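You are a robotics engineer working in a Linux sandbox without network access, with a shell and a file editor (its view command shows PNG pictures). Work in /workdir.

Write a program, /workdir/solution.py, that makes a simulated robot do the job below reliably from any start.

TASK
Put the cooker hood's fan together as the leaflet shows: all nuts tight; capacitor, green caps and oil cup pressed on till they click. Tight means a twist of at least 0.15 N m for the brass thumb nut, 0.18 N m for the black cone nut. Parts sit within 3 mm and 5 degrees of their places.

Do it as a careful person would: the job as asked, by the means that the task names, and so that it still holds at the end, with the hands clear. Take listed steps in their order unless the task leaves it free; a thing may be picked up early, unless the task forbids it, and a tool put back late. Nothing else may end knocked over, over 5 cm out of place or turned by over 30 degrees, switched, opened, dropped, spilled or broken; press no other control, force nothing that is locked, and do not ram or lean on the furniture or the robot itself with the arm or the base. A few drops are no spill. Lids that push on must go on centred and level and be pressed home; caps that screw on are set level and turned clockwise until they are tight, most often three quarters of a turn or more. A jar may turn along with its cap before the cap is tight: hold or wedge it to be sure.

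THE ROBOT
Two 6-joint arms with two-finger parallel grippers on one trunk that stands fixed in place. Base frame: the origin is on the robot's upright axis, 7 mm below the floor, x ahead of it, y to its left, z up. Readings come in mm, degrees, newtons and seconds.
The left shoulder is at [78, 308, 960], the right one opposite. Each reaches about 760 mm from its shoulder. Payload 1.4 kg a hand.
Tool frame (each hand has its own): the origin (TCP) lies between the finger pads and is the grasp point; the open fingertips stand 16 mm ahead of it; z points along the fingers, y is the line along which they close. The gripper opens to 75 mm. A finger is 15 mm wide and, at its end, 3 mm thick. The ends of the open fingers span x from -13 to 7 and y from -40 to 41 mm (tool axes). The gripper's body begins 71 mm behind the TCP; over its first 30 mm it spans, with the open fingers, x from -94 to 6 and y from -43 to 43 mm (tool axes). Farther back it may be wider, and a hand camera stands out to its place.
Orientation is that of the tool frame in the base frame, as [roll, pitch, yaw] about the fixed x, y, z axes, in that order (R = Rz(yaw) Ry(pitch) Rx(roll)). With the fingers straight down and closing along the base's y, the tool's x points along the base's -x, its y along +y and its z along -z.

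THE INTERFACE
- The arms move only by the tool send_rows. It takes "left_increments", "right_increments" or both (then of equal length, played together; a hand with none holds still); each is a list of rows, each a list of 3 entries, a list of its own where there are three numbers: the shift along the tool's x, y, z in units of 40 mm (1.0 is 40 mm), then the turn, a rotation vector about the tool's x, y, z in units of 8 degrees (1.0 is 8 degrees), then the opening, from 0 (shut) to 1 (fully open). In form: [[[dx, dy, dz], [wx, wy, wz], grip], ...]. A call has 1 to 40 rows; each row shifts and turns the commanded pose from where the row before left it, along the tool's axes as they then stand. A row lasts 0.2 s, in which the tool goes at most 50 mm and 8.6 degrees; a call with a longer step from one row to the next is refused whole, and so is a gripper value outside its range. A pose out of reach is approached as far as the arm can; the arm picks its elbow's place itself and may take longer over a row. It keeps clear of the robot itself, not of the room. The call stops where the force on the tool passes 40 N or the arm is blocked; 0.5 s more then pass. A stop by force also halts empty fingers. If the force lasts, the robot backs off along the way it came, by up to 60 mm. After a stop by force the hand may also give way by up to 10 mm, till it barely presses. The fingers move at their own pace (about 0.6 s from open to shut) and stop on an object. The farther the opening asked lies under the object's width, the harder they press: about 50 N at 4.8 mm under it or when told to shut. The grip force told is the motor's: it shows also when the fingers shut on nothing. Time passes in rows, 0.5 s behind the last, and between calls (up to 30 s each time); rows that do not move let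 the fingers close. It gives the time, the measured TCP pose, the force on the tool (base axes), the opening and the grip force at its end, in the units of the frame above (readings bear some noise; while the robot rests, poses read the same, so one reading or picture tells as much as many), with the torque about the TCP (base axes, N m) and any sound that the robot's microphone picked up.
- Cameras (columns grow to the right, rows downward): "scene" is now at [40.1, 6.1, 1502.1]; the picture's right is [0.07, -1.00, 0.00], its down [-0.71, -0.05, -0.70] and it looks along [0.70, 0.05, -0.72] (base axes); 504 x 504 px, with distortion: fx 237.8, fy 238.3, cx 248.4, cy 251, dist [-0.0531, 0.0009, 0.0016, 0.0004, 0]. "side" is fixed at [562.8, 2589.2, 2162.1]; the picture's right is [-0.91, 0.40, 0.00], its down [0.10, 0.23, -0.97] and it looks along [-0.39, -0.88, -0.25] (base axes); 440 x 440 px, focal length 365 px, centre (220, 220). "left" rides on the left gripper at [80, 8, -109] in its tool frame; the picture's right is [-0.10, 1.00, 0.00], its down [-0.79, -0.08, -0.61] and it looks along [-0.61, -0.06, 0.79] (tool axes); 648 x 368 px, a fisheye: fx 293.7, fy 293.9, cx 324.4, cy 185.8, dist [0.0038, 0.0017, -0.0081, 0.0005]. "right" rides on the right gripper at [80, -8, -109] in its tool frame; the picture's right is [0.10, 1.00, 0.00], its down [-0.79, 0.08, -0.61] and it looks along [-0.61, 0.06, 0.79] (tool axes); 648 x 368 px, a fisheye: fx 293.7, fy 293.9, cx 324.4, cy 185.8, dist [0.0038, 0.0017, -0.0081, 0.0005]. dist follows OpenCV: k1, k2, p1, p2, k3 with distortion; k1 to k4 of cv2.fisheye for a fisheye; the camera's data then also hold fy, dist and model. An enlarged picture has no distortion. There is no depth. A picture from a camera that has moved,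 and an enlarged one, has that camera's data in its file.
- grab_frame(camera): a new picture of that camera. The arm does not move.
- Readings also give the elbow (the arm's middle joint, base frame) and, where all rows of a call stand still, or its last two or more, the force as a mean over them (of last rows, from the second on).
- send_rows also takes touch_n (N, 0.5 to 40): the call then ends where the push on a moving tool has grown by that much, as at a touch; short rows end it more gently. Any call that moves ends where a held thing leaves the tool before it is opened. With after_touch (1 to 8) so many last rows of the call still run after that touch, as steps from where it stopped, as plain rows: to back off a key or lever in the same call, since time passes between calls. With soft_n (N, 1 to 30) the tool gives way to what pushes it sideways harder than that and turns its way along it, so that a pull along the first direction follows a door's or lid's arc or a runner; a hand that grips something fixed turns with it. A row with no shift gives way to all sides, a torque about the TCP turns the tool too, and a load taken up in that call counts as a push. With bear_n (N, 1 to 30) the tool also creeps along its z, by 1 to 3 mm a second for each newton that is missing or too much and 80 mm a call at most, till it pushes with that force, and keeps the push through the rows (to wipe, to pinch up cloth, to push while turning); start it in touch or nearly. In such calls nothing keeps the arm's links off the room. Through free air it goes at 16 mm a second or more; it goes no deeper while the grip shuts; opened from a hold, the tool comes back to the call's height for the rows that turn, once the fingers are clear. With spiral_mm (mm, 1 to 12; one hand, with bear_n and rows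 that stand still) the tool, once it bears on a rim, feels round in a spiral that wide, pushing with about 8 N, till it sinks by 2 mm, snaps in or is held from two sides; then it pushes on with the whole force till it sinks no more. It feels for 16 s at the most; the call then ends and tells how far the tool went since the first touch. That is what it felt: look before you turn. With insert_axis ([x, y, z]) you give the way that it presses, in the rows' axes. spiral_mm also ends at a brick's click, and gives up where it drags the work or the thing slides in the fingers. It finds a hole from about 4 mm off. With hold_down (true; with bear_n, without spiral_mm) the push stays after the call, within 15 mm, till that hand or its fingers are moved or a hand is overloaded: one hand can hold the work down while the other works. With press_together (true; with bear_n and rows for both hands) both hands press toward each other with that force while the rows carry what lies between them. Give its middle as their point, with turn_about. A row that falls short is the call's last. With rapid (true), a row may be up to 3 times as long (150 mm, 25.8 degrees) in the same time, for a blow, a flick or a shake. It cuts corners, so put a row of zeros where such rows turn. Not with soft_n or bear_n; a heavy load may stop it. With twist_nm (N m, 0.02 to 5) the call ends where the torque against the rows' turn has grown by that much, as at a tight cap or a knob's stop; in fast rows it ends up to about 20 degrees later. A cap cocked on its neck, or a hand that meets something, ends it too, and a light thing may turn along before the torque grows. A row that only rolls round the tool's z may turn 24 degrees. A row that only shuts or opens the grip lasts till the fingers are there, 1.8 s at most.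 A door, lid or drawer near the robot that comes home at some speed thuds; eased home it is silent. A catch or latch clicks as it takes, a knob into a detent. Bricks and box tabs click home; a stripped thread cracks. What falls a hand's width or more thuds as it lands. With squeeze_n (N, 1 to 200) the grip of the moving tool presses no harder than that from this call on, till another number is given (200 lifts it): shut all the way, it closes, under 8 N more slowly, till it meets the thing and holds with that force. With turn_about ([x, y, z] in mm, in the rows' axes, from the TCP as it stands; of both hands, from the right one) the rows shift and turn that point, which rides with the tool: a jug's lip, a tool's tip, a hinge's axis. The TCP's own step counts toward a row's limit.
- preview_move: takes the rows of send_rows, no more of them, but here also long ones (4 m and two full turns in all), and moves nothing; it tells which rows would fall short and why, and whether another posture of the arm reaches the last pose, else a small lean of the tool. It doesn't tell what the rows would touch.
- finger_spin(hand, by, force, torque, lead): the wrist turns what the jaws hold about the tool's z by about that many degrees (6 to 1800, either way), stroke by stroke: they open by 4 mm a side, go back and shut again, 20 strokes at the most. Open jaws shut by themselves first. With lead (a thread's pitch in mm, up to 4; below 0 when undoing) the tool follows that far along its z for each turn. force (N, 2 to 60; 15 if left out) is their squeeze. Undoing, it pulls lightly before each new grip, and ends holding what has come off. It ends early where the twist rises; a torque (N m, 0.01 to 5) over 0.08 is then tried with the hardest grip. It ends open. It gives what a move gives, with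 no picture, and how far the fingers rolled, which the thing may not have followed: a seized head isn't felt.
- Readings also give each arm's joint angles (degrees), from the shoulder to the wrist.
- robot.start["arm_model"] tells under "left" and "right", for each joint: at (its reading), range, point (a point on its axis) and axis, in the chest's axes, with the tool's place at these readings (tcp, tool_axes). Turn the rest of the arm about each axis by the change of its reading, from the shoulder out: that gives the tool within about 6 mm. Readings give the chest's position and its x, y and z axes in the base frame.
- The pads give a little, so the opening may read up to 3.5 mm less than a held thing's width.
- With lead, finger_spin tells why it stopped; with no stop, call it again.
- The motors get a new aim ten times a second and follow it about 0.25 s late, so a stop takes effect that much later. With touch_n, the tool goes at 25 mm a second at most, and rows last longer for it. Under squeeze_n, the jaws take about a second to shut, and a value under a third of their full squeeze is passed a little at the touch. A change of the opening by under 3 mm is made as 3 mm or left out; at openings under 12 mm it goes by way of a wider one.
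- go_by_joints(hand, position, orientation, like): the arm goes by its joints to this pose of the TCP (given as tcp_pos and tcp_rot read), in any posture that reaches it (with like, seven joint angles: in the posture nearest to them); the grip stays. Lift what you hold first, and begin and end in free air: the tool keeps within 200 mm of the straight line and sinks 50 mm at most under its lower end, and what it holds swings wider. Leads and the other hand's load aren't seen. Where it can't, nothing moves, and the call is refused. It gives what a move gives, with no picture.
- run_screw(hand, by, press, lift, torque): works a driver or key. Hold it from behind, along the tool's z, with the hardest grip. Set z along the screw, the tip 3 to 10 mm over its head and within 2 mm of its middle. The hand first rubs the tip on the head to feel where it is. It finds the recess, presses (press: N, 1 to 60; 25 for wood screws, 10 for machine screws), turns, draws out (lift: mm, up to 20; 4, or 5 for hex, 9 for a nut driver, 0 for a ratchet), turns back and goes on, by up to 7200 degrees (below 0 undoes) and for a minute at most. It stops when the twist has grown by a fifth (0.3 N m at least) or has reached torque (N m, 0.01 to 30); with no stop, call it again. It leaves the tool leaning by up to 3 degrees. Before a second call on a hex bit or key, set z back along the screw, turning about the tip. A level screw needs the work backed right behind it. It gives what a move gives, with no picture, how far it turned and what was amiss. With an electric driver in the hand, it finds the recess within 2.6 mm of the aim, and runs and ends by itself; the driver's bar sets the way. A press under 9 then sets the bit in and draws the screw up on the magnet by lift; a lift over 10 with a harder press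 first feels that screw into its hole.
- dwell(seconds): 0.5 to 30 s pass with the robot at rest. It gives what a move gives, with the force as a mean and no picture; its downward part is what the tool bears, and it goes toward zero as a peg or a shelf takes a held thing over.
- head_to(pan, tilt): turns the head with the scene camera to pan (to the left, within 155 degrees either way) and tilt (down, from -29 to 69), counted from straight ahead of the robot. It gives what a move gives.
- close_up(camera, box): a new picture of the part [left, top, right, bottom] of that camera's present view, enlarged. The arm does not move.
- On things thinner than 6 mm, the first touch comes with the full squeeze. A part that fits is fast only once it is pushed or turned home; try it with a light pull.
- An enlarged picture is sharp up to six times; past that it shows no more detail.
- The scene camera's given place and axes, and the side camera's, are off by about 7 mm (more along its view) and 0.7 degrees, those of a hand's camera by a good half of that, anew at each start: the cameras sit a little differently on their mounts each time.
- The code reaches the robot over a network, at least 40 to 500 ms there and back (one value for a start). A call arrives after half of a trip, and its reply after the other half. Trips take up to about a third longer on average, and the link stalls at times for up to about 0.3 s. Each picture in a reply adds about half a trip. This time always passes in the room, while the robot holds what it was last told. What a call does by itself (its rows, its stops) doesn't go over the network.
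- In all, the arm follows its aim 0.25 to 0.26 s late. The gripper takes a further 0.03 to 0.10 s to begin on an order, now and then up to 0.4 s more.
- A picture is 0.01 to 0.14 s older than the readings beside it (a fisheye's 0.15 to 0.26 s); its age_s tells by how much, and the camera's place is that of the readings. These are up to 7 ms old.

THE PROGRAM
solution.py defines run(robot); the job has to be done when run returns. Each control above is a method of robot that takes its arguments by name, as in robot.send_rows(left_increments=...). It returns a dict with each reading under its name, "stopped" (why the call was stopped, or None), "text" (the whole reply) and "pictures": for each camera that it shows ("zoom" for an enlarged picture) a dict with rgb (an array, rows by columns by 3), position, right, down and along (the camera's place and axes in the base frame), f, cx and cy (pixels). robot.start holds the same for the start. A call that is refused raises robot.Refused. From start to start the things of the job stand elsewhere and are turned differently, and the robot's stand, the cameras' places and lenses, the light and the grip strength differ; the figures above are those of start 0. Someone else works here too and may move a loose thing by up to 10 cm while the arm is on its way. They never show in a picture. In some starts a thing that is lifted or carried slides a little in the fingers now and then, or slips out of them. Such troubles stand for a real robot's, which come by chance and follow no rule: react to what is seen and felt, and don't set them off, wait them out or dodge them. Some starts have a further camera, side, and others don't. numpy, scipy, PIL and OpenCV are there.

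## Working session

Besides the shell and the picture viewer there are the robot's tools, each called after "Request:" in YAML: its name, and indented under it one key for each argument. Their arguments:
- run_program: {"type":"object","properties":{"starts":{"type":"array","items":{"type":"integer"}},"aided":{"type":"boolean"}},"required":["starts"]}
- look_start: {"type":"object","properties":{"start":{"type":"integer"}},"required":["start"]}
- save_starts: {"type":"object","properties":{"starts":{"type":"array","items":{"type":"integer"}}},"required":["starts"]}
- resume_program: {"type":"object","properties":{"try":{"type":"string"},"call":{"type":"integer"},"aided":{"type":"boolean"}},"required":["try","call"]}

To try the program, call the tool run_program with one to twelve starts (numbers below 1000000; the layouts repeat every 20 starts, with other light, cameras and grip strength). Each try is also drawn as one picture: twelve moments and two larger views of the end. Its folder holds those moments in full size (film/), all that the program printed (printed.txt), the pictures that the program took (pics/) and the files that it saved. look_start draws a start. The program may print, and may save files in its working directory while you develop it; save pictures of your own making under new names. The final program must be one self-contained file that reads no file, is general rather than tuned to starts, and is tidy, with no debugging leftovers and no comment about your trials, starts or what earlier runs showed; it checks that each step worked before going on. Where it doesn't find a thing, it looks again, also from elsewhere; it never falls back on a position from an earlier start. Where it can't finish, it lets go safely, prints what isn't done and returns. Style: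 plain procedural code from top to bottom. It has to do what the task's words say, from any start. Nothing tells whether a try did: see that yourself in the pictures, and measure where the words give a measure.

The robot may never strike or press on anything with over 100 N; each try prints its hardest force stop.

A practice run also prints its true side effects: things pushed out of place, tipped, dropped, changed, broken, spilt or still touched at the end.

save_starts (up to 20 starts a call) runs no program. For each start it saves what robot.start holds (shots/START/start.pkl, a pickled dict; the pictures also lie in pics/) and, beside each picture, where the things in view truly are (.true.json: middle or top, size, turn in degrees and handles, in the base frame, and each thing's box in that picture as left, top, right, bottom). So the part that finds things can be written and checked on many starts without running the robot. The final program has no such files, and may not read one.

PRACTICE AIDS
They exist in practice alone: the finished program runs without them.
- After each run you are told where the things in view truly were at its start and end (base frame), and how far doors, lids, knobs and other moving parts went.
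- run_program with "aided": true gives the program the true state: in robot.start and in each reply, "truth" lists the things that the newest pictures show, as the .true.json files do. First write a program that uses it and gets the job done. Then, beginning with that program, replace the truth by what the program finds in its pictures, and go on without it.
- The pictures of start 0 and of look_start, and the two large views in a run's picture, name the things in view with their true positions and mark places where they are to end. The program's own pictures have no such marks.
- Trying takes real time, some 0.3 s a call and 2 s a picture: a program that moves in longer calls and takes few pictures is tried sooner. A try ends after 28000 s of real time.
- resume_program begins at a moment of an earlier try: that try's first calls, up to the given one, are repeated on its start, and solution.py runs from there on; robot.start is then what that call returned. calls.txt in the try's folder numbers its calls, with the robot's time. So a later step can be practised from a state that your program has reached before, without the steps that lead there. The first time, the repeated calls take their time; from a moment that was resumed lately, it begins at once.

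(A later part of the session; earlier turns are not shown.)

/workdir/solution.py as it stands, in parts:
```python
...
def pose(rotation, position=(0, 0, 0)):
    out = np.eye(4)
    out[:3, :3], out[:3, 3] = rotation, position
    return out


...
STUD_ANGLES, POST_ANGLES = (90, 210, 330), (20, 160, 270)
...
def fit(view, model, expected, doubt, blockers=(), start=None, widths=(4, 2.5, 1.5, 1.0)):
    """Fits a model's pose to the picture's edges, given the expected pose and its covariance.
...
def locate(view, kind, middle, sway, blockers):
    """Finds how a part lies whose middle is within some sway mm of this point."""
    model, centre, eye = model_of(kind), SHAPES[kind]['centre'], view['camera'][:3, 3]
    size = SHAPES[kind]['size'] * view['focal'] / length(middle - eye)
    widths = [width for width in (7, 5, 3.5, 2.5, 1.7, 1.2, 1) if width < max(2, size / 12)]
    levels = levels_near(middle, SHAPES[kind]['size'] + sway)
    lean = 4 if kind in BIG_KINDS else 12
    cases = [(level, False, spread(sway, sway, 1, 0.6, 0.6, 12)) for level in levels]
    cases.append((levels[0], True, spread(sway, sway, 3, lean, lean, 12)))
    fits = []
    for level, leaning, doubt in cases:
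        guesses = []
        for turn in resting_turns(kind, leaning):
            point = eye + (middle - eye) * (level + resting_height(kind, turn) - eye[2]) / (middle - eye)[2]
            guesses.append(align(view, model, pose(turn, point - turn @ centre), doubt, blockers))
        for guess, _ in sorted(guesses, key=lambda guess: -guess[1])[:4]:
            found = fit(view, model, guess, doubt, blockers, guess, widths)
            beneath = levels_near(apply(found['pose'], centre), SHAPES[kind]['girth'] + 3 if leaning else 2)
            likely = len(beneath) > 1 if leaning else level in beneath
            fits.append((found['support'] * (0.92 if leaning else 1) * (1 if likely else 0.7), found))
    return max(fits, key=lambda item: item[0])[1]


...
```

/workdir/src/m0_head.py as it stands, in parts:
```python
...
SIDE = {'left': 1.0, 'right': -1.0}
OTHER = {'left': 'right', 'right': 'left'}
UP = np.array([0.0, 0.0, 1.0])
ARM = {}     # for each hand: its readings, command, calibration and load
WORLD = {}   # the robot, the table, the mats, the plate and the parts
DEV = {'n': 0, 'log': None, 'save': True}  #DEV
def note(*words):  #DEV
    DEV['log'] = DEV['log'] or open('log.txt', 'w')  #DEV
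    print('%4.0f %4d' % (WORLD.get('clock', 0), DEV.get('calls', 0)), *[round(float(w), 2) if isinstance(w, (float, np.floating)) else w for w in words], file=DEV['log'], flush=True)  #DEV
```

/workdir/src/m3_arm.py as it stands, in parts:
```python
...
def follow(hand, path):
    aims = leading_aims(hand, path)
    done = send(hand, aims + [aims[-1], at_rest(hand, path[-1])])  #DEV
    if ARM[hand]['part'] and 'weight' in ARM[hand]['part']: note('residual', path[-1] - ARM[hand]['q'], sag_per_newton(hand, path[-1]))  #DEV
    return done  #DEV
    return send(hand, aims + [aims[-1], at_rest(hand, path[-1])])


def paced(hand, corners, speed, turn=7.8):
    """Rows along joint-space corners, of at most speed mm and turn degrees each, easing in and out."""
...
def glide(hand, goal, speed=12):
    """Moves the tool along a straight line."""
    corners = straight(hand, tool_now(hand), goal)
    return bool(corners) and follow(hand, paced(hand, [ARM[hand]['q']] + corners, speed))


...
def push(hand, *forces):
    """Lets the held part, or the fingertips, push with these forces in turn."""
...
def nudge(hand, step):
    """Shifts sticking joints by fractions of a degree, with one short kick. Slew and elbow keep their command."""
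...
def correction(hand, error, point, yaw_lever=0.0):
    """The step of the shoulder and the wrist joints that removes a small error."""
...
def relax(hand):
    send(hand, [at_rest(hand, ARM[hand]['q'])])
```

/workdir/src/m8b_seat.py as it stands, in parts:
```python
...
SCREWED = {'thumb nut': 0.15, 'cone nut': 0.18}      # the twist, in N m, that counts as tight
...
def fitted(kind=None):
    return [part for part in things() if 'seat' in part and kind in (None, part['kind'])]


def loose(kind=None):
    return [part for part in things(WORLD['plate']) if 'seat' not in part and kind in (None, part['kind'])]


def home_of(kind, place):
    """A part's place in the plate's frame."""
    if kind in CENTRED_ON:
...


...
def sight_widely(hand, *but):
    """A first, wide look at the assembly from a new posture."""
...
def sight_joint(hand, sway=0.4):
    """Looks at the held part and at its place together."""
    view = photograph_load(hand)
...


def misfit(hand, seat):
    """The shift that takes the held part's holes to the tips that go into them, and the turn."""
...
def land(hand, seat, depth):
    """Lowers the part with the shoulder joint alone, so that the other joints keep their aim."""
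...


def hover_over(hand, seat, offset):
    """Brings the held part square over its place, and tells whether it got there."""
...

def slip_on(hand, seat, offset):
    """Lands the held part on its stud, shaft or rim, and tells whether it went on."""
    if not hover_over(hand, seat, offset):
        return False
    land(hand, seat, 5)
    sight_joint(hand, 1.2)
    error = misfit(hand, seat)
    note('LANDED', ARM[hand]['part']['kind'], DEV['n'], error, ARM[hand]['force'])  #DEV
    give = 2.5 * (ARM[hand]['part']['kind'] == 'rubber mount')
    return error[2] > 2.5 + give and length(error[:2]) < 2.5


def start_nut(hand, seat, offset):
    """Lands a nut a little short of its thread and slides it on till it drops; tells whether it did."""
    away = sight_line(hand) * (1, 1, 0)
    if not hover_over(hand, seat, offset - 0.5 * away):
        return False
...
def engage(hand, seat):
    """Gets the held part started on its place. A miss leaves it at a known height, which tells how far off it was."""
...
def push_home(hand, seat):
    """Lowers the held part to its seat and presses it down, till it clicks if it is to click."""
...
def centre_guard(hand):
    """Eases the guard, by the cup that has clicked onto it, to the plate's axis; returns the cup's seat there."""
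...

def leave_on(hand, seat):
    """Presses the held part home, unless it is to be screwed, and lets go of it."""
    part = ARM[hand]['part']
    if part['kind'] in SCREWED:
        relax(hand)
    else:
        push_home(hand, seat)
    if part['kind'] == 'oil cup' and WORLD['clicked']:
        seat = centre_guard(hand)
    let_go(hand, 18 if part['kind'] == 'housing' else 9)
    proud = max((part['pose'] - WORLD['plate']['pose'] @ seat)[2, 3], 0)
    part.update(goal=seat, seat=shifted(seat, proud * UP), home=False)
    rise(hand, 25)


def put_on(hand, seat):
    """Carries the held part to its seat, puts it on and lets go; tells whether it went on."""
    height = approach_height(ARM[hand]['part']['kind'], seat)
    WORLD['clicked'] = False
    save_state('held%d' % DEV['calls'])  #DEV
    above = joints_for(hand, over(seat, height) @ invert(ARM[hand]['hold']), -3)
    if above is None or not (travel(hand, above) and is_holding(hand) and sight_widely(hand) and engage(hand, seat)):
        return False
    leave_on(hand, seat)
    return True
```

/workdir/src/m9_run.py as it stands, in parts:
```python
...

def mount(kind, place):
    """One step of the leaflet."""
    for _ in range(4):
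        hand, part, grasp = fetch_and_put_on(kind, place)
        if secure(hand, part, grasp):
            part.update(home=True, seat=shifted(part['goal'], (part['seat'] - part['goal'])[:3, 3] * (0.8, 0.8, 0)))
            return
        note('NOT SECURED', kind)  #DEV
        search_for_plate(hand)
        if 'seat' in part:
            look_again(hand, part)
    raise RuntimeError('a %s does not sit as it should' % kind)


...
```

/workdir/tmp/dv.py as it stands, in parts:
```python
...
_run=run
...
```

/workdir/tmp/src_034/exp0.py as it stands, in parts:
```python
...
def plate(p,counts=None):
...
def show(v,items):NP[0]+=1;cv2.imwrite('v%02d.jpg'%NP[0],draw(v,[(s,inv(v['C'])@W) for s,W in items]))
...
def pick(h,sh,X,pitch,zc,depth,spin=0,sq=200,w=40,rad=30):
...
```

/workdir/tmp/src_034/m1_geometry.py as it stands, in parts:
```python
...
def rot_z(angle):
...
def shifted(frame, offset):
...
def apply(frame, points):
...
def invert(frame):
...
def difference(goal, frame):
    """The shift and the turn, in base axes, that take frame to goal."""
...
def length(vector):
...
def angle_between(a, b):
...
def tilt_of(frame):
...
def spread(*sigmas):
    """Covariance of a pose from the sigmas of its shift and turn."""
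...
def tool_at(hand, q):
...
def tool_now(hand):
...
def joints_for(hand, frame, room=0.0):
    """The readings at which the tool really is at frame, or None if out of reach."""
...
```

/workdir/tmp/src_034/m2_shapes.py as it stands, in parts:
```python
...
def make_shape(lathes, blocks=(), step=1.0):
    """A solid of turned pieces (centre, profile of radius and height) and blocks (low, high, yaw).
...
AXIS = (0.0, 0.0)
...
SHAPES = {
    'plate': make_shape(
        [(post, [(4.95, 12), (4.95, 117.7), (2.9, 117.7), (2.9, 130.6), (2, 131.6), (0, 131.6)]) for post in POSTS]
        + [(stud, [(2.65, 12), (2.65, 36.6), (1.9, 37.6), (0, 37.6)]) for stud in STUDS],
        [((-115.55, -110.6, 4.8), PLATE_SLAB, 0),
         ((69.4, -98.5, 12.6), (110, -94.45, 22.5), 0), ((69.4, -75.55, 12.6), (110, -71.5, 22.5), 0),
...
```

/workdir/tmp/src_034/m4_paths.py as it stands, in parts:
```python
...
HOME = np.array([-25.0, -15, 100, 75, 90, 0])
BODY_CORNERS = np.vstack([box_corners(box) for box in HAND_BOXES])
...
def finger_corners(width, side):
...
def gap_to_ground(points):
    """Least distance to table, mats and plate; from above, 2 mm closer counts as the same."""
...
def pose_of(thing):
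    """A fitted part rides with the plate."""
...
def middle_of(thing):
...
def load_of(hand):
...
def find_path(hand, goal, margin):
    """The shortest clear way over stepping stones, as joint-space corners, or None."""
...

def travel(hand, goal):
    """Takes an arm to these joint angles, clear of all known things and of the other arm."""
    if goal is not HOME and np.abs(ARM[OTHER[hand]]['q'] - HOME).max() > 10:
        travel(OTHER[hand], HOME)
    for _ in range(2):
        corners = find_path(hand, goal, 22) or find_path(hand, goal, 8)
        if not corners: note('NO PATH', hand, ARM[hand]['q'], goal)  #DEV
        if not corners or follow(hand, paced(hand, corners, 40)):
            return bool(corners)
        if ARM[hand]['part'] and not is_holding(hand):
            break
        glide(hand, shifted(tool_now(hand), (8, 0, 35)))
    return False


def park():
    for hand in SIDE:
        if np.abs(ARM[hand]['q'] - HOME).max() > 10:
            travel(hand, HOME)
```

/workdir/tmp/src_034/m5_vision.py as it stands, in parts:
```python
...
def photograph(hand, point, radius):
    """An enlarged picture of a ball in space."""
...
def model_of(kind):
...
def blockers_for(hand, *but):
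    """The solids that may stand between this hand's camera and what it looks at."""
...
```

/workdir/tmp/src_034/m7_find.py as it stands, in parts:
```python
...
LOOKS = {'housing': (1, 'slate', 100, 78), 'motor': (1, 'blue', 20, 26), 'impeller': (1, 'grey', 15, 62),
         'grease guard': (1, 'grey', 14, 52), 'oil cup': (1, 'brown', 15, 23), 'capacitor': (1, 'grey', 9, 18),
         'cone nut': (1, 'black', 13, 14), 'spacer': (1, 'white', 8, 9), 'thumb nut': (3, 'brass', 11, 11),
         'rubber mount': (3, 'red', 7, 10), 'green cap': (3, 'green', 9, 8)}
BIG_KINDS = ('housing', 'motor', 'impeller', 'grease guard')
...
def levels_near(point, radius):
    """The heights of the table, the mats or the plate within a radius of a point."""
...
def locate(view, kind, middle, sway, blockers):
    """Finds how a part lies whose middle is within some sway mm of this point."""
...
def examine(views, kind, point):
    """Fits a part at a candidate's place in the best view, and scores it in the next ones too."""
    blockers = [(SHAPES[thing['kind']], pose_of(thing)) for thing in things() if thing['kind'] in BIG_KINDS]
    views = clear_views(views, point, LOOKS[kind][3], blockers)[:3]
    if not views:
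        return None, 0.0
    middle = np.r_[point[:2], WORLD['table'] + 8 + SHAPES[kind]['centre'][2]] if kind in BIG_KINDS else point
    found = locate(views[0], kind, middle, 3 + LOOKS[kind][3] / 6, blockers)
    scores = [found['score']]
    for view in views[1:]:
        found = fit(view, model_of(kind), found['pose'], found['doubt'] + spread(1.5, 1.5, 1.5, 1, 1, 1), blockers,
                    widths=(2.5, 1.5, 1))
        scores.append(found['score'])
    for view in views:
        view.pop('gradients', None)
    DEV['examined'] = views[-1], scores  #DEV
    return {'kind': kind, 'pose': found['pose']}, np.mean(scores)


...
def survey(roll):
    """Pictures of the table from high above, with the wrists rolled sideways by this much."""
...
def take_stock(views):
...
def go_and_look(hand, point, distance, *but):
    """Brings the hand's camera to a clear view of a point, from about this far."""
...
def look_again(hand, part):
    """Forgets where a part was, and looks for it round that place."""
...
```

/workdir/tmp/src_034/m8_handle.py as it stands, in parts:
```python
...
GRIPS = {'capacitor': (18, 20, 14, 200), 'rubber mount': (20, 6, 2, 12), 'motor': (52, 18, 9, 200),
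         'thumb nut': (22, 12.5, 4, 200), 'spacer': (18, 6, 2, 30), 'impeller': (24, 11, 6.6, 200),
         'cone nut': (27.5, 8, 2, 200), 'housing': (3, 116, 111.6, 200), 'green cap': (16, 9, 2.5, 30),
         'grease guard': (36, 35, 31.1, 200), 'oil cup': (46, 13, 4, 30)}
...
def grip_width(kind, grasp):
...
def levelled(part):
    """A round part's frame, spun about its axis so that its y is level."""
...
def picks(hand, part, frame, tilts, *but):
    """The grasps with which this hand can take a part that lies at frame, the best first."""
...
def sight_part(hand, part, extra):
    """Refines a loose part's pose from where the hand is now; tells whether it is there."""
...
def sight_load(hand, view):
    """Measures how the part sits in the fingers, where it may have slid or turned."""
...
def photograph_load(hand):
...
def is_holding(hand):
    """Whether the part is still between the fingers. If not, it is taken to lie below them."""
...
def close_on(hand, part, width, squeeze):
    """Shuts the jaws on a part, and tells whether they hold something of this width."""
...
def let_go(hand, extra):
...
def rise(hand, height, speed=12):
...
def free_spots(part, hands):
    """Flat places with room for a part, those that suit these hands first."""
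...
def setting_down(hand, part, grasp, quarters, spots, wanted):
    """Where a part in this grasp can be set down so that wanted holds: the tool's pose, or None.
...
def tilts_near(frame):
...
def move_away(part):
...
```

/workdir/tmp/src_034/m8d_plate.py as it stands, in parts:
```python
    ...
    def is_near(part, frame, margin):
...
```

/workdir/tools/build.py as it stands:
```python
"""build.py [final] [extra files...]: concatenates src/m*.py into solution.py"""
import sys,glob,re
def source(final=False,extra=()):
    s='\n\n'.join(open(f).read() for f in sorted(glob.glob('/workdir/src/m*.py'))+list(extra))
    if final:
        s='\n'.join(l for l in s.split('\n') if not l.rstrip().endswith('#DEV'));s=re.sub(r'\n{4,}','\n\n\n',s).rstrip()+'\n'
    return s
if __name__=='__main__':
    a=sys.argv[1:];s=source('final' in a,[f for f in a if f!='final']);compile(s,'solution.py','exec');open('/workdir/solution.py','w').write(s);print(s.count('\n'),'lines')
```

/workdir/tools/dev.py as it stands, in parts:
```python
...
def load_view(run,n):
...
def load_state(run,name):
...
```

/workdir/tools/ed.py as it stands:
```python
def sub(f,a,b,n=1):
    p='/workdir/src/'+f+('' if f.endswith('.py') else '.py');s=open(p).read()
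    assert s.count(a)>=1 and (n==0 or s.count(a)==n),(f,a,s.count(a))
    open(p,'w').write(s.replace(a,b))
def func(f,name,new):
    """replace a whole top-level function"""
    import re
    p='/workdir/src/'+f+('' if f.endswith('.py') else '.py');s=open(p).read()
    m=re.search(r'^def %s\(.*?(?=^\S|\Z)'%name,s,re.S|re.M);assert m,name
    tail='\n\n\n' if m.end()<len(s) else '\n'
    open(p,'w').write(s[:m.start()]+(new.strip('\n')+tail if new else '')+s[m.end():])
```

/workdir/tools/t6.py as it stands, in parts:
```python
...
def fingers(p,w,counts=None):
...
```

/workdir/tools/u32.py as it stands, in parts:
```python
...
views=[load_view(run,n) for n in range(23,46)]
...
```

```bash
cd /workdir && for d in runs/034_*; do echo $d; grep -E "LANDED rubber|bear 5|lined up|==== STEP" $d/log.txt | sed -E 's/ +/ /g; s/\[ /[/g' | awk '/STEP 4/{exit} /lined up/{l=$0;next} /LANDED rubber/{sub(/.*lined up/,"",l); sub(/.*mount/,""); print "  L" l " ->" $0; next} /bear 5/{sub(/.*bear 5/,"");print "      bear" $0}' | cut -c1-150; done
```

```text
runs/034_start100
  L 3 0.62 [-0.58 0.91 -3.38 0.15 0.11 -0. ] -> 75 [1.22 -0.07 2.61 0.1 -0.36 -0. ] [-2.7 2. 3.9]
      bear [-2. 0.4 7.4] [0.8 -2.29 26.42 -0.23 -0.43 -0. ] 18.5
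  L 2 0.41 [-1.52 0.39 -2.9 0.22 -0.01 -0. ] -> 88 [0.89 -0.84 4.22 -0.25 -0.8 -0. ] [-2.8 2.4 4.4]
      bear [-1. 1.4 9.4] [2.7 -0.34 15.78 -0.06 -0.48 -0. ] 18.0
  L 2 0.31 [-3.43 1.47 -8.14 -5.39 -13.28 0. ] -> 105 [0.61 -0.78 0.49 -5.99 -14.22 0. ] [-2.3 0.7 5.2]
  L 1 0.52 [-1.16 0.85 -4.55 1.09 0.7 -0. ] -> 110 [1.89 -1.07 7.17 0.5 -0.09 -0. ] [-0.1 0.6 2.1]
      bear [1.8 -0.7 7.5] [2.02 -2.35 25.06 0.38 0.06 -0. ] 18.5
  L 1 0.21 [-1.3 0.76 -3.94 0.25 0.54 -0. ] -> 122 [3.07 -2.77 1.86 -0.41 -0.32 0. ] [-2.9 2.1 4.8]
  L 0 0.3 [-1.28 1.91 -3.34 1.21 0.87 -0. ] -> 126 [2.84 -1.48 2. 0.48 0.15 -0. ] [-1.7 0.2 4.6]
  L 3 0.57 [-0.01 0.43 -2.64 1.48 1.09 0. ] -> 133 [4.87 -3.85 2.39 0.59 0.3 -0. ] [-3. 1.9 4.7]
  L 2 0.45 [-0.4 2.64 -1.78 1.25 0.3 -0. ] -> 139 [3.2 -0.52 2.5 0.66 -0.25 -0. ] [0.4 -0.2 4.8]
  L 1 0.41 [-1.55 -0.34 -3.19 0.62 1.03 0. ] -> 144 [3.27 -4.55 2.33 -0.21 0.13 0. ] [-1. 3. 5.8]
  L 1 0.36 [-1.04 2.9 -4.61 1.83 3.17 -0. ] -> 149 [3.39 -0.79 2.13 0.98 2.39 0. ] [-1.1 1.4 4. ]
  L 3 0.11 [-1.77 1.24 -5.49 4.93 2.47 -0.06] -> 163 [3.65 -2.83 2.18 4.59 1.67 -0.04] [0.9 0.1 4.5]
  L 3 1.73 [0.44 1.97 -3.86 4.03 3.87 -0.03] -> 170 [5.21 -1.2 2.61 3.37 3.03 -0.02] [-1. 1.4 3.9]
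  L 1 0.19 [0.18 0.04 -0.71 1.43 1.73 -0.01] -> 175 [3.26 -2.31 2.56 1.33 1.3 -0.01] [0.1 -0.1 6.6]
  L 3 1.1 [-0.34 1.66 -3.21 2.38 2.81 0. ] -> 182 [5.39 -2.97 3.02 1.61 1.9 0. ] [-2. 2.9 3.9]
  L 1 0.27 [-0.95 -0.28 -0.77 0.95 2.01 0.01] -> 187 [2.41 -3.41 2.91 1.29 1.47 -0. ] [-0.5 1.4 7. ]
  L 0 0.37 [-0.69 2.83 -3.05 3.23 2.18 -0.01] -> 191 [4.03 -1.02 2.69 2.5 1.53 -0.01] [0.6 0.8 5. ]
runs/034_start101
  L 2 0.35 [-0.49 0.2 -2.57 -0.07 0.23 0. ] -> 75 [-0.07 -0.14 4.03 0.1 0.62 0. ] [-4.1 2.7 3.4]
      bear [1.2 -1.2 6.1] [0.19 -0.53 27.2 -0.35 0.12 0. ] 18.2
  L 1 0.35 [-1.24 1.06 -3.22 0.44 0.84 0. ] -> 87 [0.66 -0.21 9.57 0.05 0.33 0. ] [-2.3 1.2 2.2]
      bear [-1.2 0.7 7.5] [0.29 -0.34 27.73 -0.36 -0. 0. ] 18.9
  L 0 0.36 [-0.7 1.01 -4.11 0.1 -0.21 -0. ] -> 101 [1.52 -1.33 9.32 -0.53 -0.47 -0. ] [-2.3 2.1 1. ]
      bear [0.8 -0.5 7.9] [1.89 -1.69 24.8 -0.57 -0.36 -0. ] 18.9
runs/034_start102
runs/034_start103
  L 3 0.65 [-0.36 0.48 -3.34 -0.28 -0.25 -0. ] -> 132 [1.62 -0.94 2.28 0.55 1.02 0. ] [-5.6 4.1 4.8]
  L 1 0.12 [-1.63 1.38 -1.59 0.76 1.41 0. ] -> 137 [-1. -1.39 11.69 0.32 0.39 0. ] [-5.1 2.9 0.6]
      bear [-2.9 2.9 7.4] [-1.2 0.37 25.28 -0.13 -0.03 -0. ] 19.0
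runs/034_start104
runs/034_start105
  L 0 0.36 [-1.06 1.1 -2.44 -0.55 0.05 0. ] -> 125 [0.79 -0.25 3.76 -1.2 -0.52 0. ] [-0.5 1.5 4.2]
      bear [-0.1 0.8 10.8] [1.1 -0.41 16.16 -0.29 0.38 0. ] 18.2
  L 0 0.35 [-0.81 0.71 -3.69 -0.24 0.52 -0. ] -> 136 [1.33 -0.82 2.38 -0.44 0.24 0. ] [-2. 2.5 4.2]
  L 3 0.33 [-2.11 1.25 -2.63 0.11 1.25 -0. ] -> 143 [0.02 -0.14 3.51 -0.47 0.81 0. ] [-0.2 -1.4 4.5]
      bear [2. -2.3 9.9] [1.05 -0.47 26.42 -0.3 0.51 0. ] 18.9
  L 3 0.42 [-0.84 0.46 -2.96 0.32 0.13 0.01] -> 157 [0.94 -0.33 7.66 1.72 -2.75 0. ] [-2.2 0.5 1.6]
      bear [1.6 0.2 8.2] [0.96 -0.2 23.88 0.39 -0.05 0.01] 17.9
runs/034_start110
  L 3 0.23 [-1.21 -0.57 -3.22 -0.08 -0.09 0. ] -> 98 [1.06 1.1 6.89 0.15 -0.96 0. ] [-1.8 -1.5 1.5]
      bear [-2.1 -2. 8.5] [1.92 1.55 25.98 0.08 -0.64 0. ] 17.9
  L 3 1.21 [-0.2 -1.79 -3.68 -0.87 -0.93 0. ] -> 112 [0.95 -0.19 2.02 -0.45 -1.48 0. ] [-2.4 -3.2 3.7]
  L 1 0.26 [-2.05 -2.42 -3.04 -0.51 -1.19 -0. ] -> 117 [-0.68 -1.29 1.63 -0.05 -1.52 -0. ] [-3.1 -2.7 4.6]
  L 0 0.37 [-1.22 -0.97 -4.22 -0.61 -0.83 0. ] -> 121 [0.85 1.17 6.59 0.32 -1.46 -0. ] [-1.7 -1.4 2.5]
      bear [0.9 0.9 4. ] [1.01 3. 26.02 0.37 -0.5 -0. ] 17.9
  L 1 0.48 [-0.3 0.76 -3.22 -0.03 0.35 -0. ] -> 133 [0.84 0.35 12.27 -1.04 -0.5 0.02] [-4.2 3.8 1.7]
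      bear [-1.1 -0.4 6.6] [1.24 -0.08 26.05 -0.55 0. 0. ] 19.3
runs/034_start111
runs/034_start113
  L 3 0.25 [-0.34 -0.45 -1.21 0.01 0.03 -0. ] -> 80 [0.88 0.26 3.33 0.17 -0.17 -0. ] [-3. -1.7 3.3]
      bear [-1.2 -0.7 6.3] [0.04 0.02 26.54 0.04 -0.12 -0. ] 18.2
  L 1 0.28 [-1.3 -0.44 -3.4 -0.41 0.01 -0. ] -> 91 [1.43 1.07 2.05 -0.06 -0.39 0. ] [-2.5 -1.5 2.9]
  L 3 0.57 [-2.71 -1.36 -3.51 -0.53 0.67 0. ] -> 98 [0.49 0.42 6.28 0.03 -0.73 0. ] [0. 0.8 1.1]
      bear [-2. 0.4 9.1] [1.16 0.95 26.77 -0.15 -0.56 0. ] 18.2
  L 1 0.5 [-0.74 0.39 -3.3 -0.66 0.84 0. ] -> 110 [0.24 -0.13 4.34 -1.07 0.25 0. ] [-3.8 4. 5.6]
      bear [0.8 0.6 6.7] [-1.2 1.4 18.14 -0.23 0.45 0. ] 18.2
  L 2 0.49 [-0.86 -1.01 -3.13 0.15 1. 0. ] -> 138 [1.44 0.24 2.95 0.61 0.52 -0. ] [-1.6 -1.1 5. ]
      bear [0.1 0.2 9.9] [1.92 0.75 4.3 0.24 0.29 -0. ] 17.5
  L 0 0.16 [-1.14 -0.83 -2.97 -0. 0.86 0. ] -> 153 [0.76 0.25 3. 0.16 0.32 0. ] [-1.4 -0.6 3.8]
      bear [0.1 -0.4 10.8] [-0.25 0.67 26.59 0.04 0.71 0. ] 18.9
runs/034_start114
  L 0 0.3 [-1.55 0.52 -3.33 -0.8 0.41 0.01] -> 106 [0.76 0.07 3.47 -1. -0.06 0.01] [-2.6 1.6 4.2]
      bear [0.5 -0.1 6.1] [0.06 0.03 27.96 -0.33 0.26 0. ] 19.0
  L 0 0.05 [-2.19 0.38 -4.05 -0.06 0.85 -0. ] -> 117 [0.34 0.39 4.01 -0.13 -0.31 0. ] [-2.1 1.4 5.5]
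      bear [0.5 -0.7 4.4] [-0.48 -0.37 27.92 -0.11 0.13 0. ] 18.2
  L 3 0.81 [-2.08 1.14 -3.25 -0.36 0.07 0. ] -> 131 [-0.18 -0.14 6.78 -0.68 -0.42 -0. ] [-1.1 0.4 1.4]
      bear [0.4 -0.9 6.1] [0. -1.32 25.98 -0.19 -0.04 0. ] 18.6
  L 1 0.42 [-1.35 0.35 -3.45 0.28 -0.13 0. ] -> 142 [1.16 -0.94 5.13 -0.03 -1.03 -0.01] [-0.8 1.1 2.3]
      bear [2.3 -0.9 6.6] [0.98 -1.79 25.48 0.26 0.07 0. ] 17.9
runs/034_start115
runs/034_start119
```

```bash
cd /workdir && cat > /tmp/e.py <<'EOF'
from ed import *
func('m8b_seat','slip_on','''
def slip_on(hand, seat, offset):
    """Lands the held part on its stud, shaft or rim, and tells whether it went on. Rubber needs a wiggle."""
    if not hover_over(hand, seat, offset):
        return False
    land(hand, seat, 5)
    sight_joint(hand, 1.2)
    rubber = ARM[hand]['part']['kind'] == 'rubber mount'
    if rubber and misfit(hand, seat)[2] < 6.5:
        note('WIGGLE', misfit(hand, seat))  #DEV
        push(hand, *[rot_z(angle) @ (2.5, 0, -3.5) for angle in (0, 90, 180, 270)], -4 * UP)
        sight_joint(hand, 1.2)
    error = misfit(hand, seat)
    note('LANDED', ARM[hand]['part']['kind'], DEV['n'], error, ARM[hand]['force'])  #DEV
    return error[2] > (5 if rubber else 2.5) and length(error[:2]) < 2.8 and length(error[3:5]) < 10
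''')
func('m8b_seat','leave_on','''
def leave_on(hand, seat):
    """Presses the held part home, unless it is to be screwed, and lets go if it stayed on; tells whether it did."""
    part = ARM[hand]['part']
    if part['kind'] in SCREWED:
        relax(hand)
    else:
        push_home(hand, seat)
        sight_joint(hand, 1.5)
        error = misfit(hand, seat)
        note('PUSHED', error)  #DEV
        if not WORLD['clicked'] and (length(error[:2]) > 5 or length(error[3:5]) > 14):
            rise(hand, max(error[2], 0) + 15)
            return False
    if part['kind'] == 'oil cup' and WORLD['clicked']:
        seat = centre_guard(hand)
    let_go(hand, 18 if part['kind'] == 'housing' else 9)
    proud = max((part['pose'] - WORLD['plate']['pose'] @ seat)[2, 3], 0)
    part.update(goal=seat, seat=shifted(seat, proud * UP), home=False)
    rise(hand, 25)
    return True
''')
sub('m8b_seat','''    if above is None or not (travel(hand, above) and is_holding(hand) and sight_widely(hand) and engage(hand, seat)):
        return False
    leave_on(hand, seat)
    return True
''','''    return (above is not None and travel(hand, above) and is_holding(hand) and sight_widely(hand)
            and engage(hand, seat) and leave_on(hand, seat))
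''')
# 4 bumps
func('m4_paths','travel','''
def travel(hand, goal):
    """Takes an arm to these joint angles, clear of all known things and of the other arm; tells whether it got there."""
    if goal is not HOME and np.abs(ARM[OTHER[hand]]['q'] - HOME).max() > 10:
        travel(OTHER[hand], HOME)
    for _ in range(2):
        corners = find_path(hand, goal, 22) or find_path(hand, goal, 8)
        if not corners:
            note('NO PATH', hand, ARM[hand]['q'], goal)  #DEV
            return False
        if follow(hand, paced(hand, corners, 40)) and is_near(hand, tool_at(hand, goal), 16):
            return True
        note('BUMP', hand, difference(tool_at(hand, goal), tool_now(hand)))  #DEV
        dropped = ARM[hand]['part'] and not is_holding(hand)
        WORLD['surprise'] = tool_now(hand)[:3, 3]
        glide(hand, shifted(tool_now(hand), (8, 0, 35)))
        if dropped or goal is not HOME:
            break
    return False
''')
EOF
grep -h -E "REPLY" runs/034_*/log.txt | sed -E 's/^ *[0-9]+ +[0-9]+ REPLY [a-z]+ //; s/[0-9.]+/N/g' | sort | uniq -c | sort -rn | cut -c1-260 | head -20; grep -h residual runs/034_*/log.txt | sed -E 's/.*residual \[ *//; s/\].*//' | python3 -c "
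import sys,numpy as np
a=np.array([[float(x) for x in l.split()] for l in sys.stdin]);print(len(a),np.percentile(abs(a),[50,90,97,100],axis=0).round(2))"
```

```text
    674 ['stops so far: N, the hardest at N N']
     22 ['stopped in row N (left hand): the torque grew by the amount asked; the commanded pose is now the measured one']
     21 ['heard: snap']
     19 ['stopped in row N (right hand): the torque grew by the amount asked; the commanded pose is now the measured one']
      8 ['stops so far: N, the hardest at N N', 'stopped in row N (right hand): the torque grew by the amount asked; the commanded pose is now the measured one']
      3 ['stops so far: N, the hardest at N N', 'stopped in row N (left hand): the force on the tool passed its limit at N N (the readings are from after the stop); the commanded pose is now the measured one']
      2 ['stops so far: N, the hardest at N N', 'stopped in row N (right hand): the force on the tool passed its limit at N N (the readings are from after the stop); the commanded pose is now the measured one']
      2 ['heard: snap', 'stops so far: N, the hardest at N N']
      1 ['stops so far: N, the hardest at N N', 'stopped in row N (left hand): the held thing left the tool; the commanded pose is now the measured one']
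      1 ['stopped in row N (right hand): the held thing left the tool; the commanded pose is now the measured one']
      1 ['stopped in row N (left hand): the held thing left the tool; the commanded pose is now the measured one']
      1 ['heard: thud, thud, thud', 'stops so far: N, the hardest at N N']
      1 ['heard: thud, thud', 'stops so far: N, the hardest at N N']
      1     if odd: note('REPLY', hand, odd)  #DEV
115 [[ 0.24  0.26  0.37  0.28  0.13  0.11]
 [ 1.31  0.75  1.38  1.05  0.52  0.72]
 [ 1.44  1.02  2.29  1.5   0.78  0.81]
 [ 2.19  8.49 15.9   9.24 11.01 10.65]]
```

```bash
cd /workdir && grep -h "at grasp" runs/034_*/log.txt | sed -E 's/.*grasp \[ *//; s/\].*//' | python3 -c "
import sys,numpy as np
a=np.array([[float(x) for x in l.split()] for l in sys.stdin]);print(len(a),np.sort(np.linalg.norm(a[:,:3],axis=1))[-14:].round(1),np.sort(np.linalg.norm(a[:,3:],axis=1))[-14:].round(1))"
grep -h " inspect " runs/034_*/log.txt | sed -E 's/^ *[0-9]+ +[0-9]+ inspect //; s/ (left|right) [0-9]+ /|/' | awk -F'|' '{split($2,b," "); a[$1]=a[$1] " " b[1]} END{for(k in a) print k ":" a[k]}'
cd tools; cat > /tmp/t.py <<'EOF'
from dev import *
load_state('034_start101','10')
for reach in ((-25, 112, 82),(10, 75, 82),(38, 44, 82)):
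    for roll in (0,15,-15):
        t=tool_at('left',np.array([10,*reach,90+roll,0.]));print(reach,roll,t[:3,3]-[0,0,WORLD['table']],apply(t,finger_corners(75,1))[:,2].min()-WORLD['table'])
print(tool_at('left',HOME)[:3,3]-[0,0,WORLD['table']])
EOF
PYTHONPATH=.:$PYTHONPATH python3 /tmp/t.py
```

```text
156 [ 2.3  2.4  2.4  3.2  3.9  5.3  5.7  7.4  8.2  9.7 10.2 29.7 33.2 34.8] [ 3.6  3.6  3.6  3.8  4.6  4.8  5.1  5.5  5.5  5.6  8.   8.1  8.8 10.3]
oil cup: 0.58 0.76 0.48 0.34 0.35 0.25 0.3 0.34 0.33 0.31 0.77 0.8 0.37 0.41 0.37 0.31 0.34 0.39 0.37 0.36 0.49 0.36 0.41 0.33
spacer: 0.71 0.96 0.8 0.62 0.73
grease guard: 0.56 0.63 0.6 0.69 0.76
cone nut: 0.55 0.65 0.67 0.54 0.7
capacitor: 0.86 0.94 0.79 0.84 0.86 0.82 0.87 0.84 0.86 0.81 0.87 0.89 0.85 0.83 0.85 0.83 0.57 0.76 0.87 0.82 0.82 0.86 0.85 0.84 0.88 0.86 0.84 0.84 0.91 0.82 0.86 0.82 0.83 0.42 0.7 0.84 0.83 0.86 0.83 0.91 0.81 0.88 0.89 0.88
motor: 0.68 0.71 0.69 0.69 0.7 0.69
thumb nut: 0.5 0.51 0.63 0.51 0.03 0.57 0.47 0.68 0.58 0.59 0.03 0.62 0.61 0.53 0.57 0.63 0.61 0.58 0.53 0.61 0.59 0.58 0.55 0.59 0.51
green cap: 0.86 0.9 0.85 0.88 0.87 0.78 0.93 0.79 0.86 0.75 0.76 0.79 0.91 0.83 0.87 0.85 0.48 0.61 0.82 0.79 0.88 0.84 0.55 0.77 0.63 0.5 0.91 0.54 0.53 0.49 0.6 0.61 0.51 0.79 0.72 0.85 0.89 0.89
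impeller: 0.64 0.66 0.67 0.67 0.14 0.44 0.56 0.71
housing: 0.75 0.74 0.8 0.73 0.31 0.74 0.79 0.69 0.73
rubber mount: 0.95 0.91 0.93 0.93 0.95 0.88 0.95 0.92 0.93 0.87 0.89 0.04 0.77 0.91 0.76 0.69 0.9 0.14 0.91 0.87 0.76 0.86 0.9 0.9 0.86 0.92 0.82 0.45 0.89 0.95 0.89 0.83 0.93 0.92 0.88 0.94 0.95 0.68 0.83 0.96 0.8 0.87 0.92 0.95 0.95
(-25, 112, 82) 0 [205.25 276.98 285.24] 269.1312839112808
(-25, 112, 82) 15 [211.35 319.17 291.88] 285.87978446270574
(-25, 112, 82) -15 [197.07 234.85 289.6 ] 263.86358677658654
(10, 75, 82) 0 [366.08 248.9  315.85] 299.6711613634458
(10, 75, 82) 15 [372.   291.12 322.46] 316.3238247299688
(10, 75, 82) -15 [357.77 206.79 320.18] 294.4386772224824
(38, 44, 82) 0 [489.94 227.64 276.99] 260.7206289663411
(38, 44, 82) 15 [495.57 269.92 283.53] 277.18567823294904
(38, 44, 82) -15 [481.42 185.57 281.27] 255.5544296633085
[262.09 398.13 313.12]
```

```bash
cd /workdir && sed -i 's/tool_at(hand, goal), 16)/tool_at(hand, goal), 20)/' /tmp/e.py && cat >> /tmp/e.py <<'EOF'
sub('m3_arm','''def trim(hand, goal''','''def is_near(hand, goal, within):
    return length((goal - tool_now(hand))[:3, 3]) < within


def trim(hand, goal''')
sub('m3_arm','''        error = difference(goal, tool_now(hand))
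        if length(error[:3]) < within:
            break
        nudge(hand, np.clip(correction(hand, error, (0, 0, 0)), -2, 2))
''','''        if is_near(hand, goal, within):
            break
        nudge(hand, np.clip(correction(hand, difference(goal, tool_now(hand)), (0, 0, 0)), -2, 2))
''')
sub('m8d_plate','is_near(','is_swept(',2)
# thresholds
sub('m7_find','''def inspect(part):''','''def least_score(kind):
    """The share of a part's edges that must show for it to count as seen. Those of the nuts are faint."""
    return (0.41 if kind in SCREWED else 0.49) - 0.04 * WORLD['slack']


def inspect(part):''')
sub('m7_find','''    if found['score'] > 0.5:
        return True
    look_again(hand, part)
    return False
''','''    if found['score'] > least_score(kind):
        part['pose'], part['doubt'] = found['pose'], found['doubt']
        return True
    WORLD['surprise'] = middle
    look_again(hand, part)
    return False
''')
sub('m7_find','''#DEV
    part['pose'], part['doubt'] = found['pose'], found['doubt']
''','''#DEV
''')
sub('m7_find','''    middle = middle_of(part)
    WORLD['parts'] =''','''    middle, size = middle_of(part), SHAPES[part['kind']]['size']
    WORLD['parts'] =''')
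sub('m7_find','''        go_and_look(hand, point, 330)
        views.append(photograph(hand, point, 190))
    take_stock(views)
''','''        go_and_look(hand, point, 320 + size / 2)
        views.append(photograph(hand, point, 180 + size))
    take_stock(views)


def review():
    """After a hand has met or seen something unexpected, checks that the big parts near it are where they were."""
    point = WORLD['surprise']
    for kind in BIG_KINDS:
        for part in loose(kind):
            if point is not None and length((middle_of(part) - point)[:2]) < SHAPES[kind]['girth'] + 200:
                inspect(part)
    WORLD['surprise'] = None
''')
sub('m7_find','''[(28, 45), (152, 45)] * leaning''','''[(14, 60), (28, 45), (152, 45), (166, 60)] * leaning''')
sub('m8_handle','''    if found['score'] > 0.45:
        part['pose'], part['doubt'] = found['pose'], found['doubt']
    return found['score'] > 0.45
''','''    if found['score'] < least_score(kind) - 0.08:
        return False
    part['pose'], part['doubt'] = found['pose'], found['doubt']
    return True
''')
func('m8_handle','is_holding','''
def is_holding(hand):
    """Whether the part is still between the fingers. If not, it is taken to lie below them."""
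    arm, part = ARM[hand], ARM[hand]['part']
    if part and abs(arm['width'] - arm['held_width']) > min(3.5, 0.6 * arm['held_width']):
        note('LOST', arm['part']['kind'], arm['width'], arm['held_width'])  #DEV
        let_go(hand, 12)
        lowest = apply(part['pose'], SHAPES[part['kind']]['skin'])[:, 2].min()
        part['pose'] = shifted(part['pose'], (levels_near(middle_of(part), 2)[-1] - lowest) * UP)
    return arm['part'] is not None
''')
sub('m8_handle','''    arm.update(part=part, hold=invert(tool_now(hand)) @ pose_of(part), held_width=arm['width'], sharpness=0.75)
''','''    hold = invert(tool_now(hand)) @ pose_of(part)
    arm.update(part=part, hold=hold, first_hold=hold, held_width=arm['width'], sharpness=0.75)
''')
sub('m8_handle','''    if not sight_part(hand, part, spread(2, 2, 1, 1, 1, 1)):
        return False
''','''    if not sight_part(hand, part, spread(2, 2, 1, 1, 1, 1)):
        WORLD['surprise'] = middle_of(part)
        return False
''')
sub('m8_handle','''        if close_on(hand, part, grip_width(kind, grasp), GRIPS[kind][3]):''','''        if is_near(hand, part['pose'] @ grip, 5) and close_on(hand, part, grip_width(kind, grasp), GRIPS[kind][3]):''')
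sub('m8_handle','''            return True
    rise(hand, 28)
    return False
''','''            return True
    WORLD['surprise'] = middle_of(part)
    rise(hand, 28)
    return False
''')
func('m8_handle','set_down','''
def room_below(hand, level):
    """How far the hand can sink till its load is at this level, or till it nears the ground itself."""
    arm, tool = ARM[hand], tool_now(hand)
    corners = np.vstack([BODY_CORNERS, finger_corners(arm['width'], 1), finger_corners(arm['width'], -1)])
    lowest = apply(tool @ arm['hold'], SHAPES[arm['part']['kind']]['skin'])[:, 2].min()
    return min(lowest - level, gap_to_ground(apply(tool, corners)) - 2.5)


def set_down(hand, frame):
    """Sets the held part down at frame and lets go of it, unless something is in the way."""
    arm = ARM[hand]
    note('SET DOWN', hand, frame[:3, 3], tilt_of(frame))  #DEV
    level = apply(frame, SHAPES[arm['part']['kind']]['skin'])[:, 2].min()
    pivoted = angle_between(arm['hold'][:3, 2], arm['first_hold'][:3, 2]) > 12
    above = joints_for(hand, shifted(frame @ invert(arm['first_hold' if pivoted else 'hold']), 22 * UP), -3)
    if above is None or not travel(hand, above) or not is_holding(hand):
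        return
    sight_load(hand, photograph_load(hand))
    for _ in range(3):
        drop = room_below(hand, level)
        if drop < 4:
            trim(hand, shifted(tool_now(hand), -drop * UP), 0.6, 2)
            break
        rise(hand, 1 - drop, 6)
    note('down', room_below(hand, level))  #DEV
    if room_below(hand, level) < 6:
        let_go(hand, 12)
    else:
        WORLD['surprise'] = frame[:3, 3]
    rise(hand, 30)


def put_aside(hand, grasp):
    """Empties a hand: its part goes to a free spot, or else back to where it was taken from."""
    for attempt in range(4):
        if not is_holding(hand):
            return
        part = ARM[hand]['part']
        small = part['kind'] not in BIG_KINDS
        if small:
            review()
        spots = free_spots(part, [hand])[3 * attempt:]
        targets = (setting_down(hand, part, grasp, quarters, spots, lambda frame: True)
                   for quarters in (0, small * round(grasp[1] / 90)))
        set_down(hand, next((target for target in targets if target is not None), part['pose']))
    if is_holding(hand):
        raise RuntimeError('there is no room to set the %s down' % ARM[hand]['part']['kind'])
''')
sub('m8_handle','''                        set_down(hand, target)
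                    return True''','''                        set_down(hand, target)
                        put_aside(hand, grasp)
                    return True''')
func('m9_run','put_aside','')
func('m9_run','next_loose','''
def next_loose(kind):
    """A loose part of this kind. If none is known, or if a big part has gone, it is looked for from other sides."""
    for roll in (15, -15, 0, None):
        lacking = [big for big in BIG_KINDS if not loose(big) + fitted(big)] + [kind] * (not loose(kind))
        if not lacking:
            break
        if roll is None:
            raise RuntimeError('the %s was not found' % lacking[0])
        take_stock(survey(roll))
    return min(loose(kind), key=lambda part: (part.get('tries', 0) // 4, middle_of(part)[0]))
''')
sub('m9_run','''    for attempt in range(12):
        part = next_loose(kind)''','''    for attempt in range(12):
        review()
        part = next_loose(kind)''')
sub('m9_run','''            if is_holding(hand):
                put_aside(hand, grasp)
            if search''','''            put_aside(hand, grasp)
            if search''')
sub('m9_run','''    elif pick(hand, part, grasp) and not put_on(hand, part['goal']) and is_holding(hand):
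        put_aside(hand, grasp)
''','''    elif pick(hand, part, grasp):
        put_on(hand, part['goal'])
    put_aside(hand, grasp)
''')
sub('m9_run',"'a %s could not be put on'","'the %s could not be put on'")
sub('m9_run',"'a %s does not sit as it should'","'the %s does not sit as it should'")
sub('m9_run','''walls=np.zeros((0, 3)), clicked=False, slack=0,
                 random''','''walls=np.zeros((0, 3)),
                 clicked=False, surprise=None, slack=0, random''')
# mats as blockers
sub('m5_vision','''    load = load_of(hand)
    return solids +''','''    solids += [(make_shape([], [((2 - x, 2 - y, 0), (x - 2, y - 2, z - 2.5), 0)], 80), frame)
               for frame, (x, y, z) in WORLD['mats']]
    load = load_of(hand)
    return solids +''')
EOF
cd tools && PYTHONPATH=.:$PYTHONPATH python3 /tmp/e.py && cat > /tmp/t.py <<'EOF'
from dev import *
ims=[]
for run,ns,st in (('034_start105',(440,444),'15'),('034_start114',(410,414),'15')):
    load_state(run,st)
    part=loose('oil cup')[0]
    for n in ns:
        v=load_view(run,n);t=time.time();b=blockers_for(v['hand'],part);t1=time.time()-t
        f=locate(v,'oil cup',middle_of(part),5,b);print(run,n,f['score'],tilt_of(f['pose']),t1,time.time()-t)
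        ims.append(show(v,'%.2f'%f['score'],(model_of('oil cup'),f['pose'],b)))
cv2.imwrite('/tmp/m.jpg',cv2.resize(np.hstack(ims),None,fx=.55,fy=.55))
EOF
PYTHONPATH=.:$PYTHONPATH python3 /tmp/t.py
```

```text
034_start105 440 0.7107473481565845 13.65913449232722 0.0018684864044189453 0.8689455986022949
034_start105 444 0.7557340405559583 13.685185966517627 0.001811981201171875 0.8469581604003906
034_start114 410 0.7451792528324802 14.4990064451945 0.0018694400787353516 0.8394775390625
034_start114 414 0.7764466420183903 14.50196273466278 0.0017733573913574219 0.8378167152404785
```

```bash
cd /workdir/tools && cat > /tmp/e.py <<'EOF'
from ed import *
sub('m7_find','''    found = locate(views[0], kind, middle, 3 + LOOKS[kind][3] / 6, blockers)
''','''    sway = 3 + LOOKS[kind][3] / 6
    found = locate(views[0], kind, middle, sway, blockers)
    if kind in BIG_KINDS and found['score'] < 0.6:
        found = max(found, locate(views[0], kind, middle, 2.2 * sway, blockers), key=lambda other: other['support'])
''')
sub('m9_run','''def mount(kind, place):
    """One step of the leaflet."""
''','''def clear_for_housing():
    """Moves away the parts that the hands could hardly get at with the housing on the plate."""
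    housing = {'kind': 'housing', 'seat': home_of('housing', AXIS)}

    def is_shut_in(part):
        frame = levelled(part)
        WORLD['parts'].append(housing)
        count = sum(len(picks(hand, part, frame, tilts_near(frame), *loose('housing'))) for hand in SIDE)
        WORLD['parts'].pop()
        note('shut in?', part['kind'], count)  #DEV
        return count < 6

    for _ in range(6):
        near = [part for part in loose() if part['kind'] != 'housing'
                and length((middle_of(part) - middle_of(housing))[:2]) < 240]
        part = next(filter(is_shut_in, near), None)
        if part is None or not move_away(part):
            break


def mount(kind, place):
    """One step of the leaflet."""
    if kind == 'housing':
        clear_for_housing()
''')
EOF
PYTHONPATH=.:$PYTHONPATH python3 /tmp/e.py && python3 u32.py && cat > /tmp/t.py <<'EOF'
from dev import *
import dev
for s in (101,105,110,113,114):
    load_state('034_start%d'%s,'10');t=time.time();print(s)
    dev.move_away=lambda p:print('MOVE',p['kind'],middle_of(p),tilt_of(p['pose']))
    clear_for_housing();print(time.time()-t)
EOF
PYTHONPATH=.:$PYTHONPATH python3 /tmp/t.py
```

```text
0.6338220383981966 [np.float64(0.5976390438861588), np.float64(0.6011484597603265), np.float64(0.7026786115481045)] [579.51 593.74 751.21] 0.25488405953187754 -85.34440904601061 [752.] 741.9996120028123
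0.7185411308606408 [np.float64(0.6534897528326915), np.float64(0.7276917996358023), np.float64(0.7744418401134285)] [579.51 593.74 751.22] 0.2476314179609895 -21.416917712483677 [752.] 741.9996120028123
101
0.0002148151397705078
105
2645 1179 shut in? green cap 164
2645 1179 shut in? green cap 132
1.0515999794006348
110
0.00012350082397460938
113
2216 1085 shut in? green cap 113
2216 1085 shut in? green cap 1
MOVE green cap [564.59  77.63 749.69] 90.19830656892145
0.8600618839263916
114
1998 1027 shut in? green cap 87
1998 1027 shut in? green cap 83
2.2857136726379395
```

```bash
cd /workdir/tools && cat > /tmp/e.py <<'EOF'
from ed import *
sub('m7_find','''        found = max(found, locate(views[0], kind, middle, 2.2 * sway, blockers), key=lambda other: other['support'])
''','''        middle = apply(locate(views[0], kind, middle, 2.2 * sway, blockers)['pose'], SHAPES[kind]['centre'])
        found = max(found, locate(views[0], kind, middle, sway / 2, blockers), key=lambda other: other['support'])
''')
EOF
PYTHONPATH=.:$PYTHONPATH python3 /tmp/e.py && python3 u32.py; cd .. && python3 tools/build.py tmp/dv.py && python3 -m pyflakes solution.py 2>/dev/null | head
```

```text
0.7328002878852242 [np.float64(0.6916711564506168), np.float64(0.7407058388468504), np.float64(0.7660238683582056)] [579.81 593.88 751.02] 0.25876814596731423 88.53352942293644 [752.] 741.9996120028123
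0.7185411308606408 [np.float64(0.6534897528326915), np.float64(0.7276917996358023), np.float64(0.7744418401134285)] [579.51 593.74 751.22] 0.2476314179609895 -21.416917712483677 [752.] 741.9996120028123
2555 lines
```

```bash
cd /workdir/tools && cat > /tmp/e.py <<'EOF'
from ed import *
sub('m7_find','''    return max(fits, key=lambda item: item[0])[1]
''','''    found = max(fits, key=lambda item: item[0])[1]
    if kind != 'housing':
        return found
    doubt = found['doubt'] + spread(1, 1, 1, 0.5, 0.5, 3)
    lug_for_lug = [found['pose'] @ pose(rot_z(yaw)) for yaw in {(a - b) % 360 for a in POST_ANGLES for b in POST_ANGLES}]
    return max((fit(view, model, frame, doubt, blockers, frame, widths) for frame in lug_for_lug),
               key=lambda other: other['support'])
''')
EOF
PYTHONPATH=.:$PYTHONPATH python3 /tmp/e.py && python3 u32.py; cd .. && python3 tools/build.py tmp/dv.py
python3 - <<'EOF'
import ast,builtins
s=open('/workdir/solution.py').read();t=ast.parse(s)
names={n.id for n in ast.walk(t) if isinstance(n,ast.Name) and isinstance(n.ctx,ast.Store)}|{n.name for n in ast.walk(t) if isinstance(n,ast.FunctionDef)}|{a.arg for n in ast.walk(t) if isinstance(n,ast.arguments) for a in n.args+[x for x in (n.vararg,n.kwarg) if x]}|{(a.asname or a.name) for n in ast.walk(t) if isinstance(n,ast.Import) for a in n.names}
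print({n.id for n in ast.walk(t) if isinstance(n,ast.Name) and n.id not in names and not hasattr(builtins,n.id)})
EOF
```

```text
0.7327321994412882 [np.float64(0.6912263010302206), np.float64(0.7407658569535005), np.float64(0.7662044403401435)] [579.82 593.89 751.01] 0.2584593353422446 88.53388106568872 [752.] 741.9996120028123
0.7328166479539592 [np.float64(0.6911774638984958), np.float64(0.7412131875856279), np.float64(0.7660592923777537)] [579.86 593.9  750.99] 0.25520566400091876 88.53193760186072 [752.] 741.9996120028123
2561 lines
{'trouble'}
```

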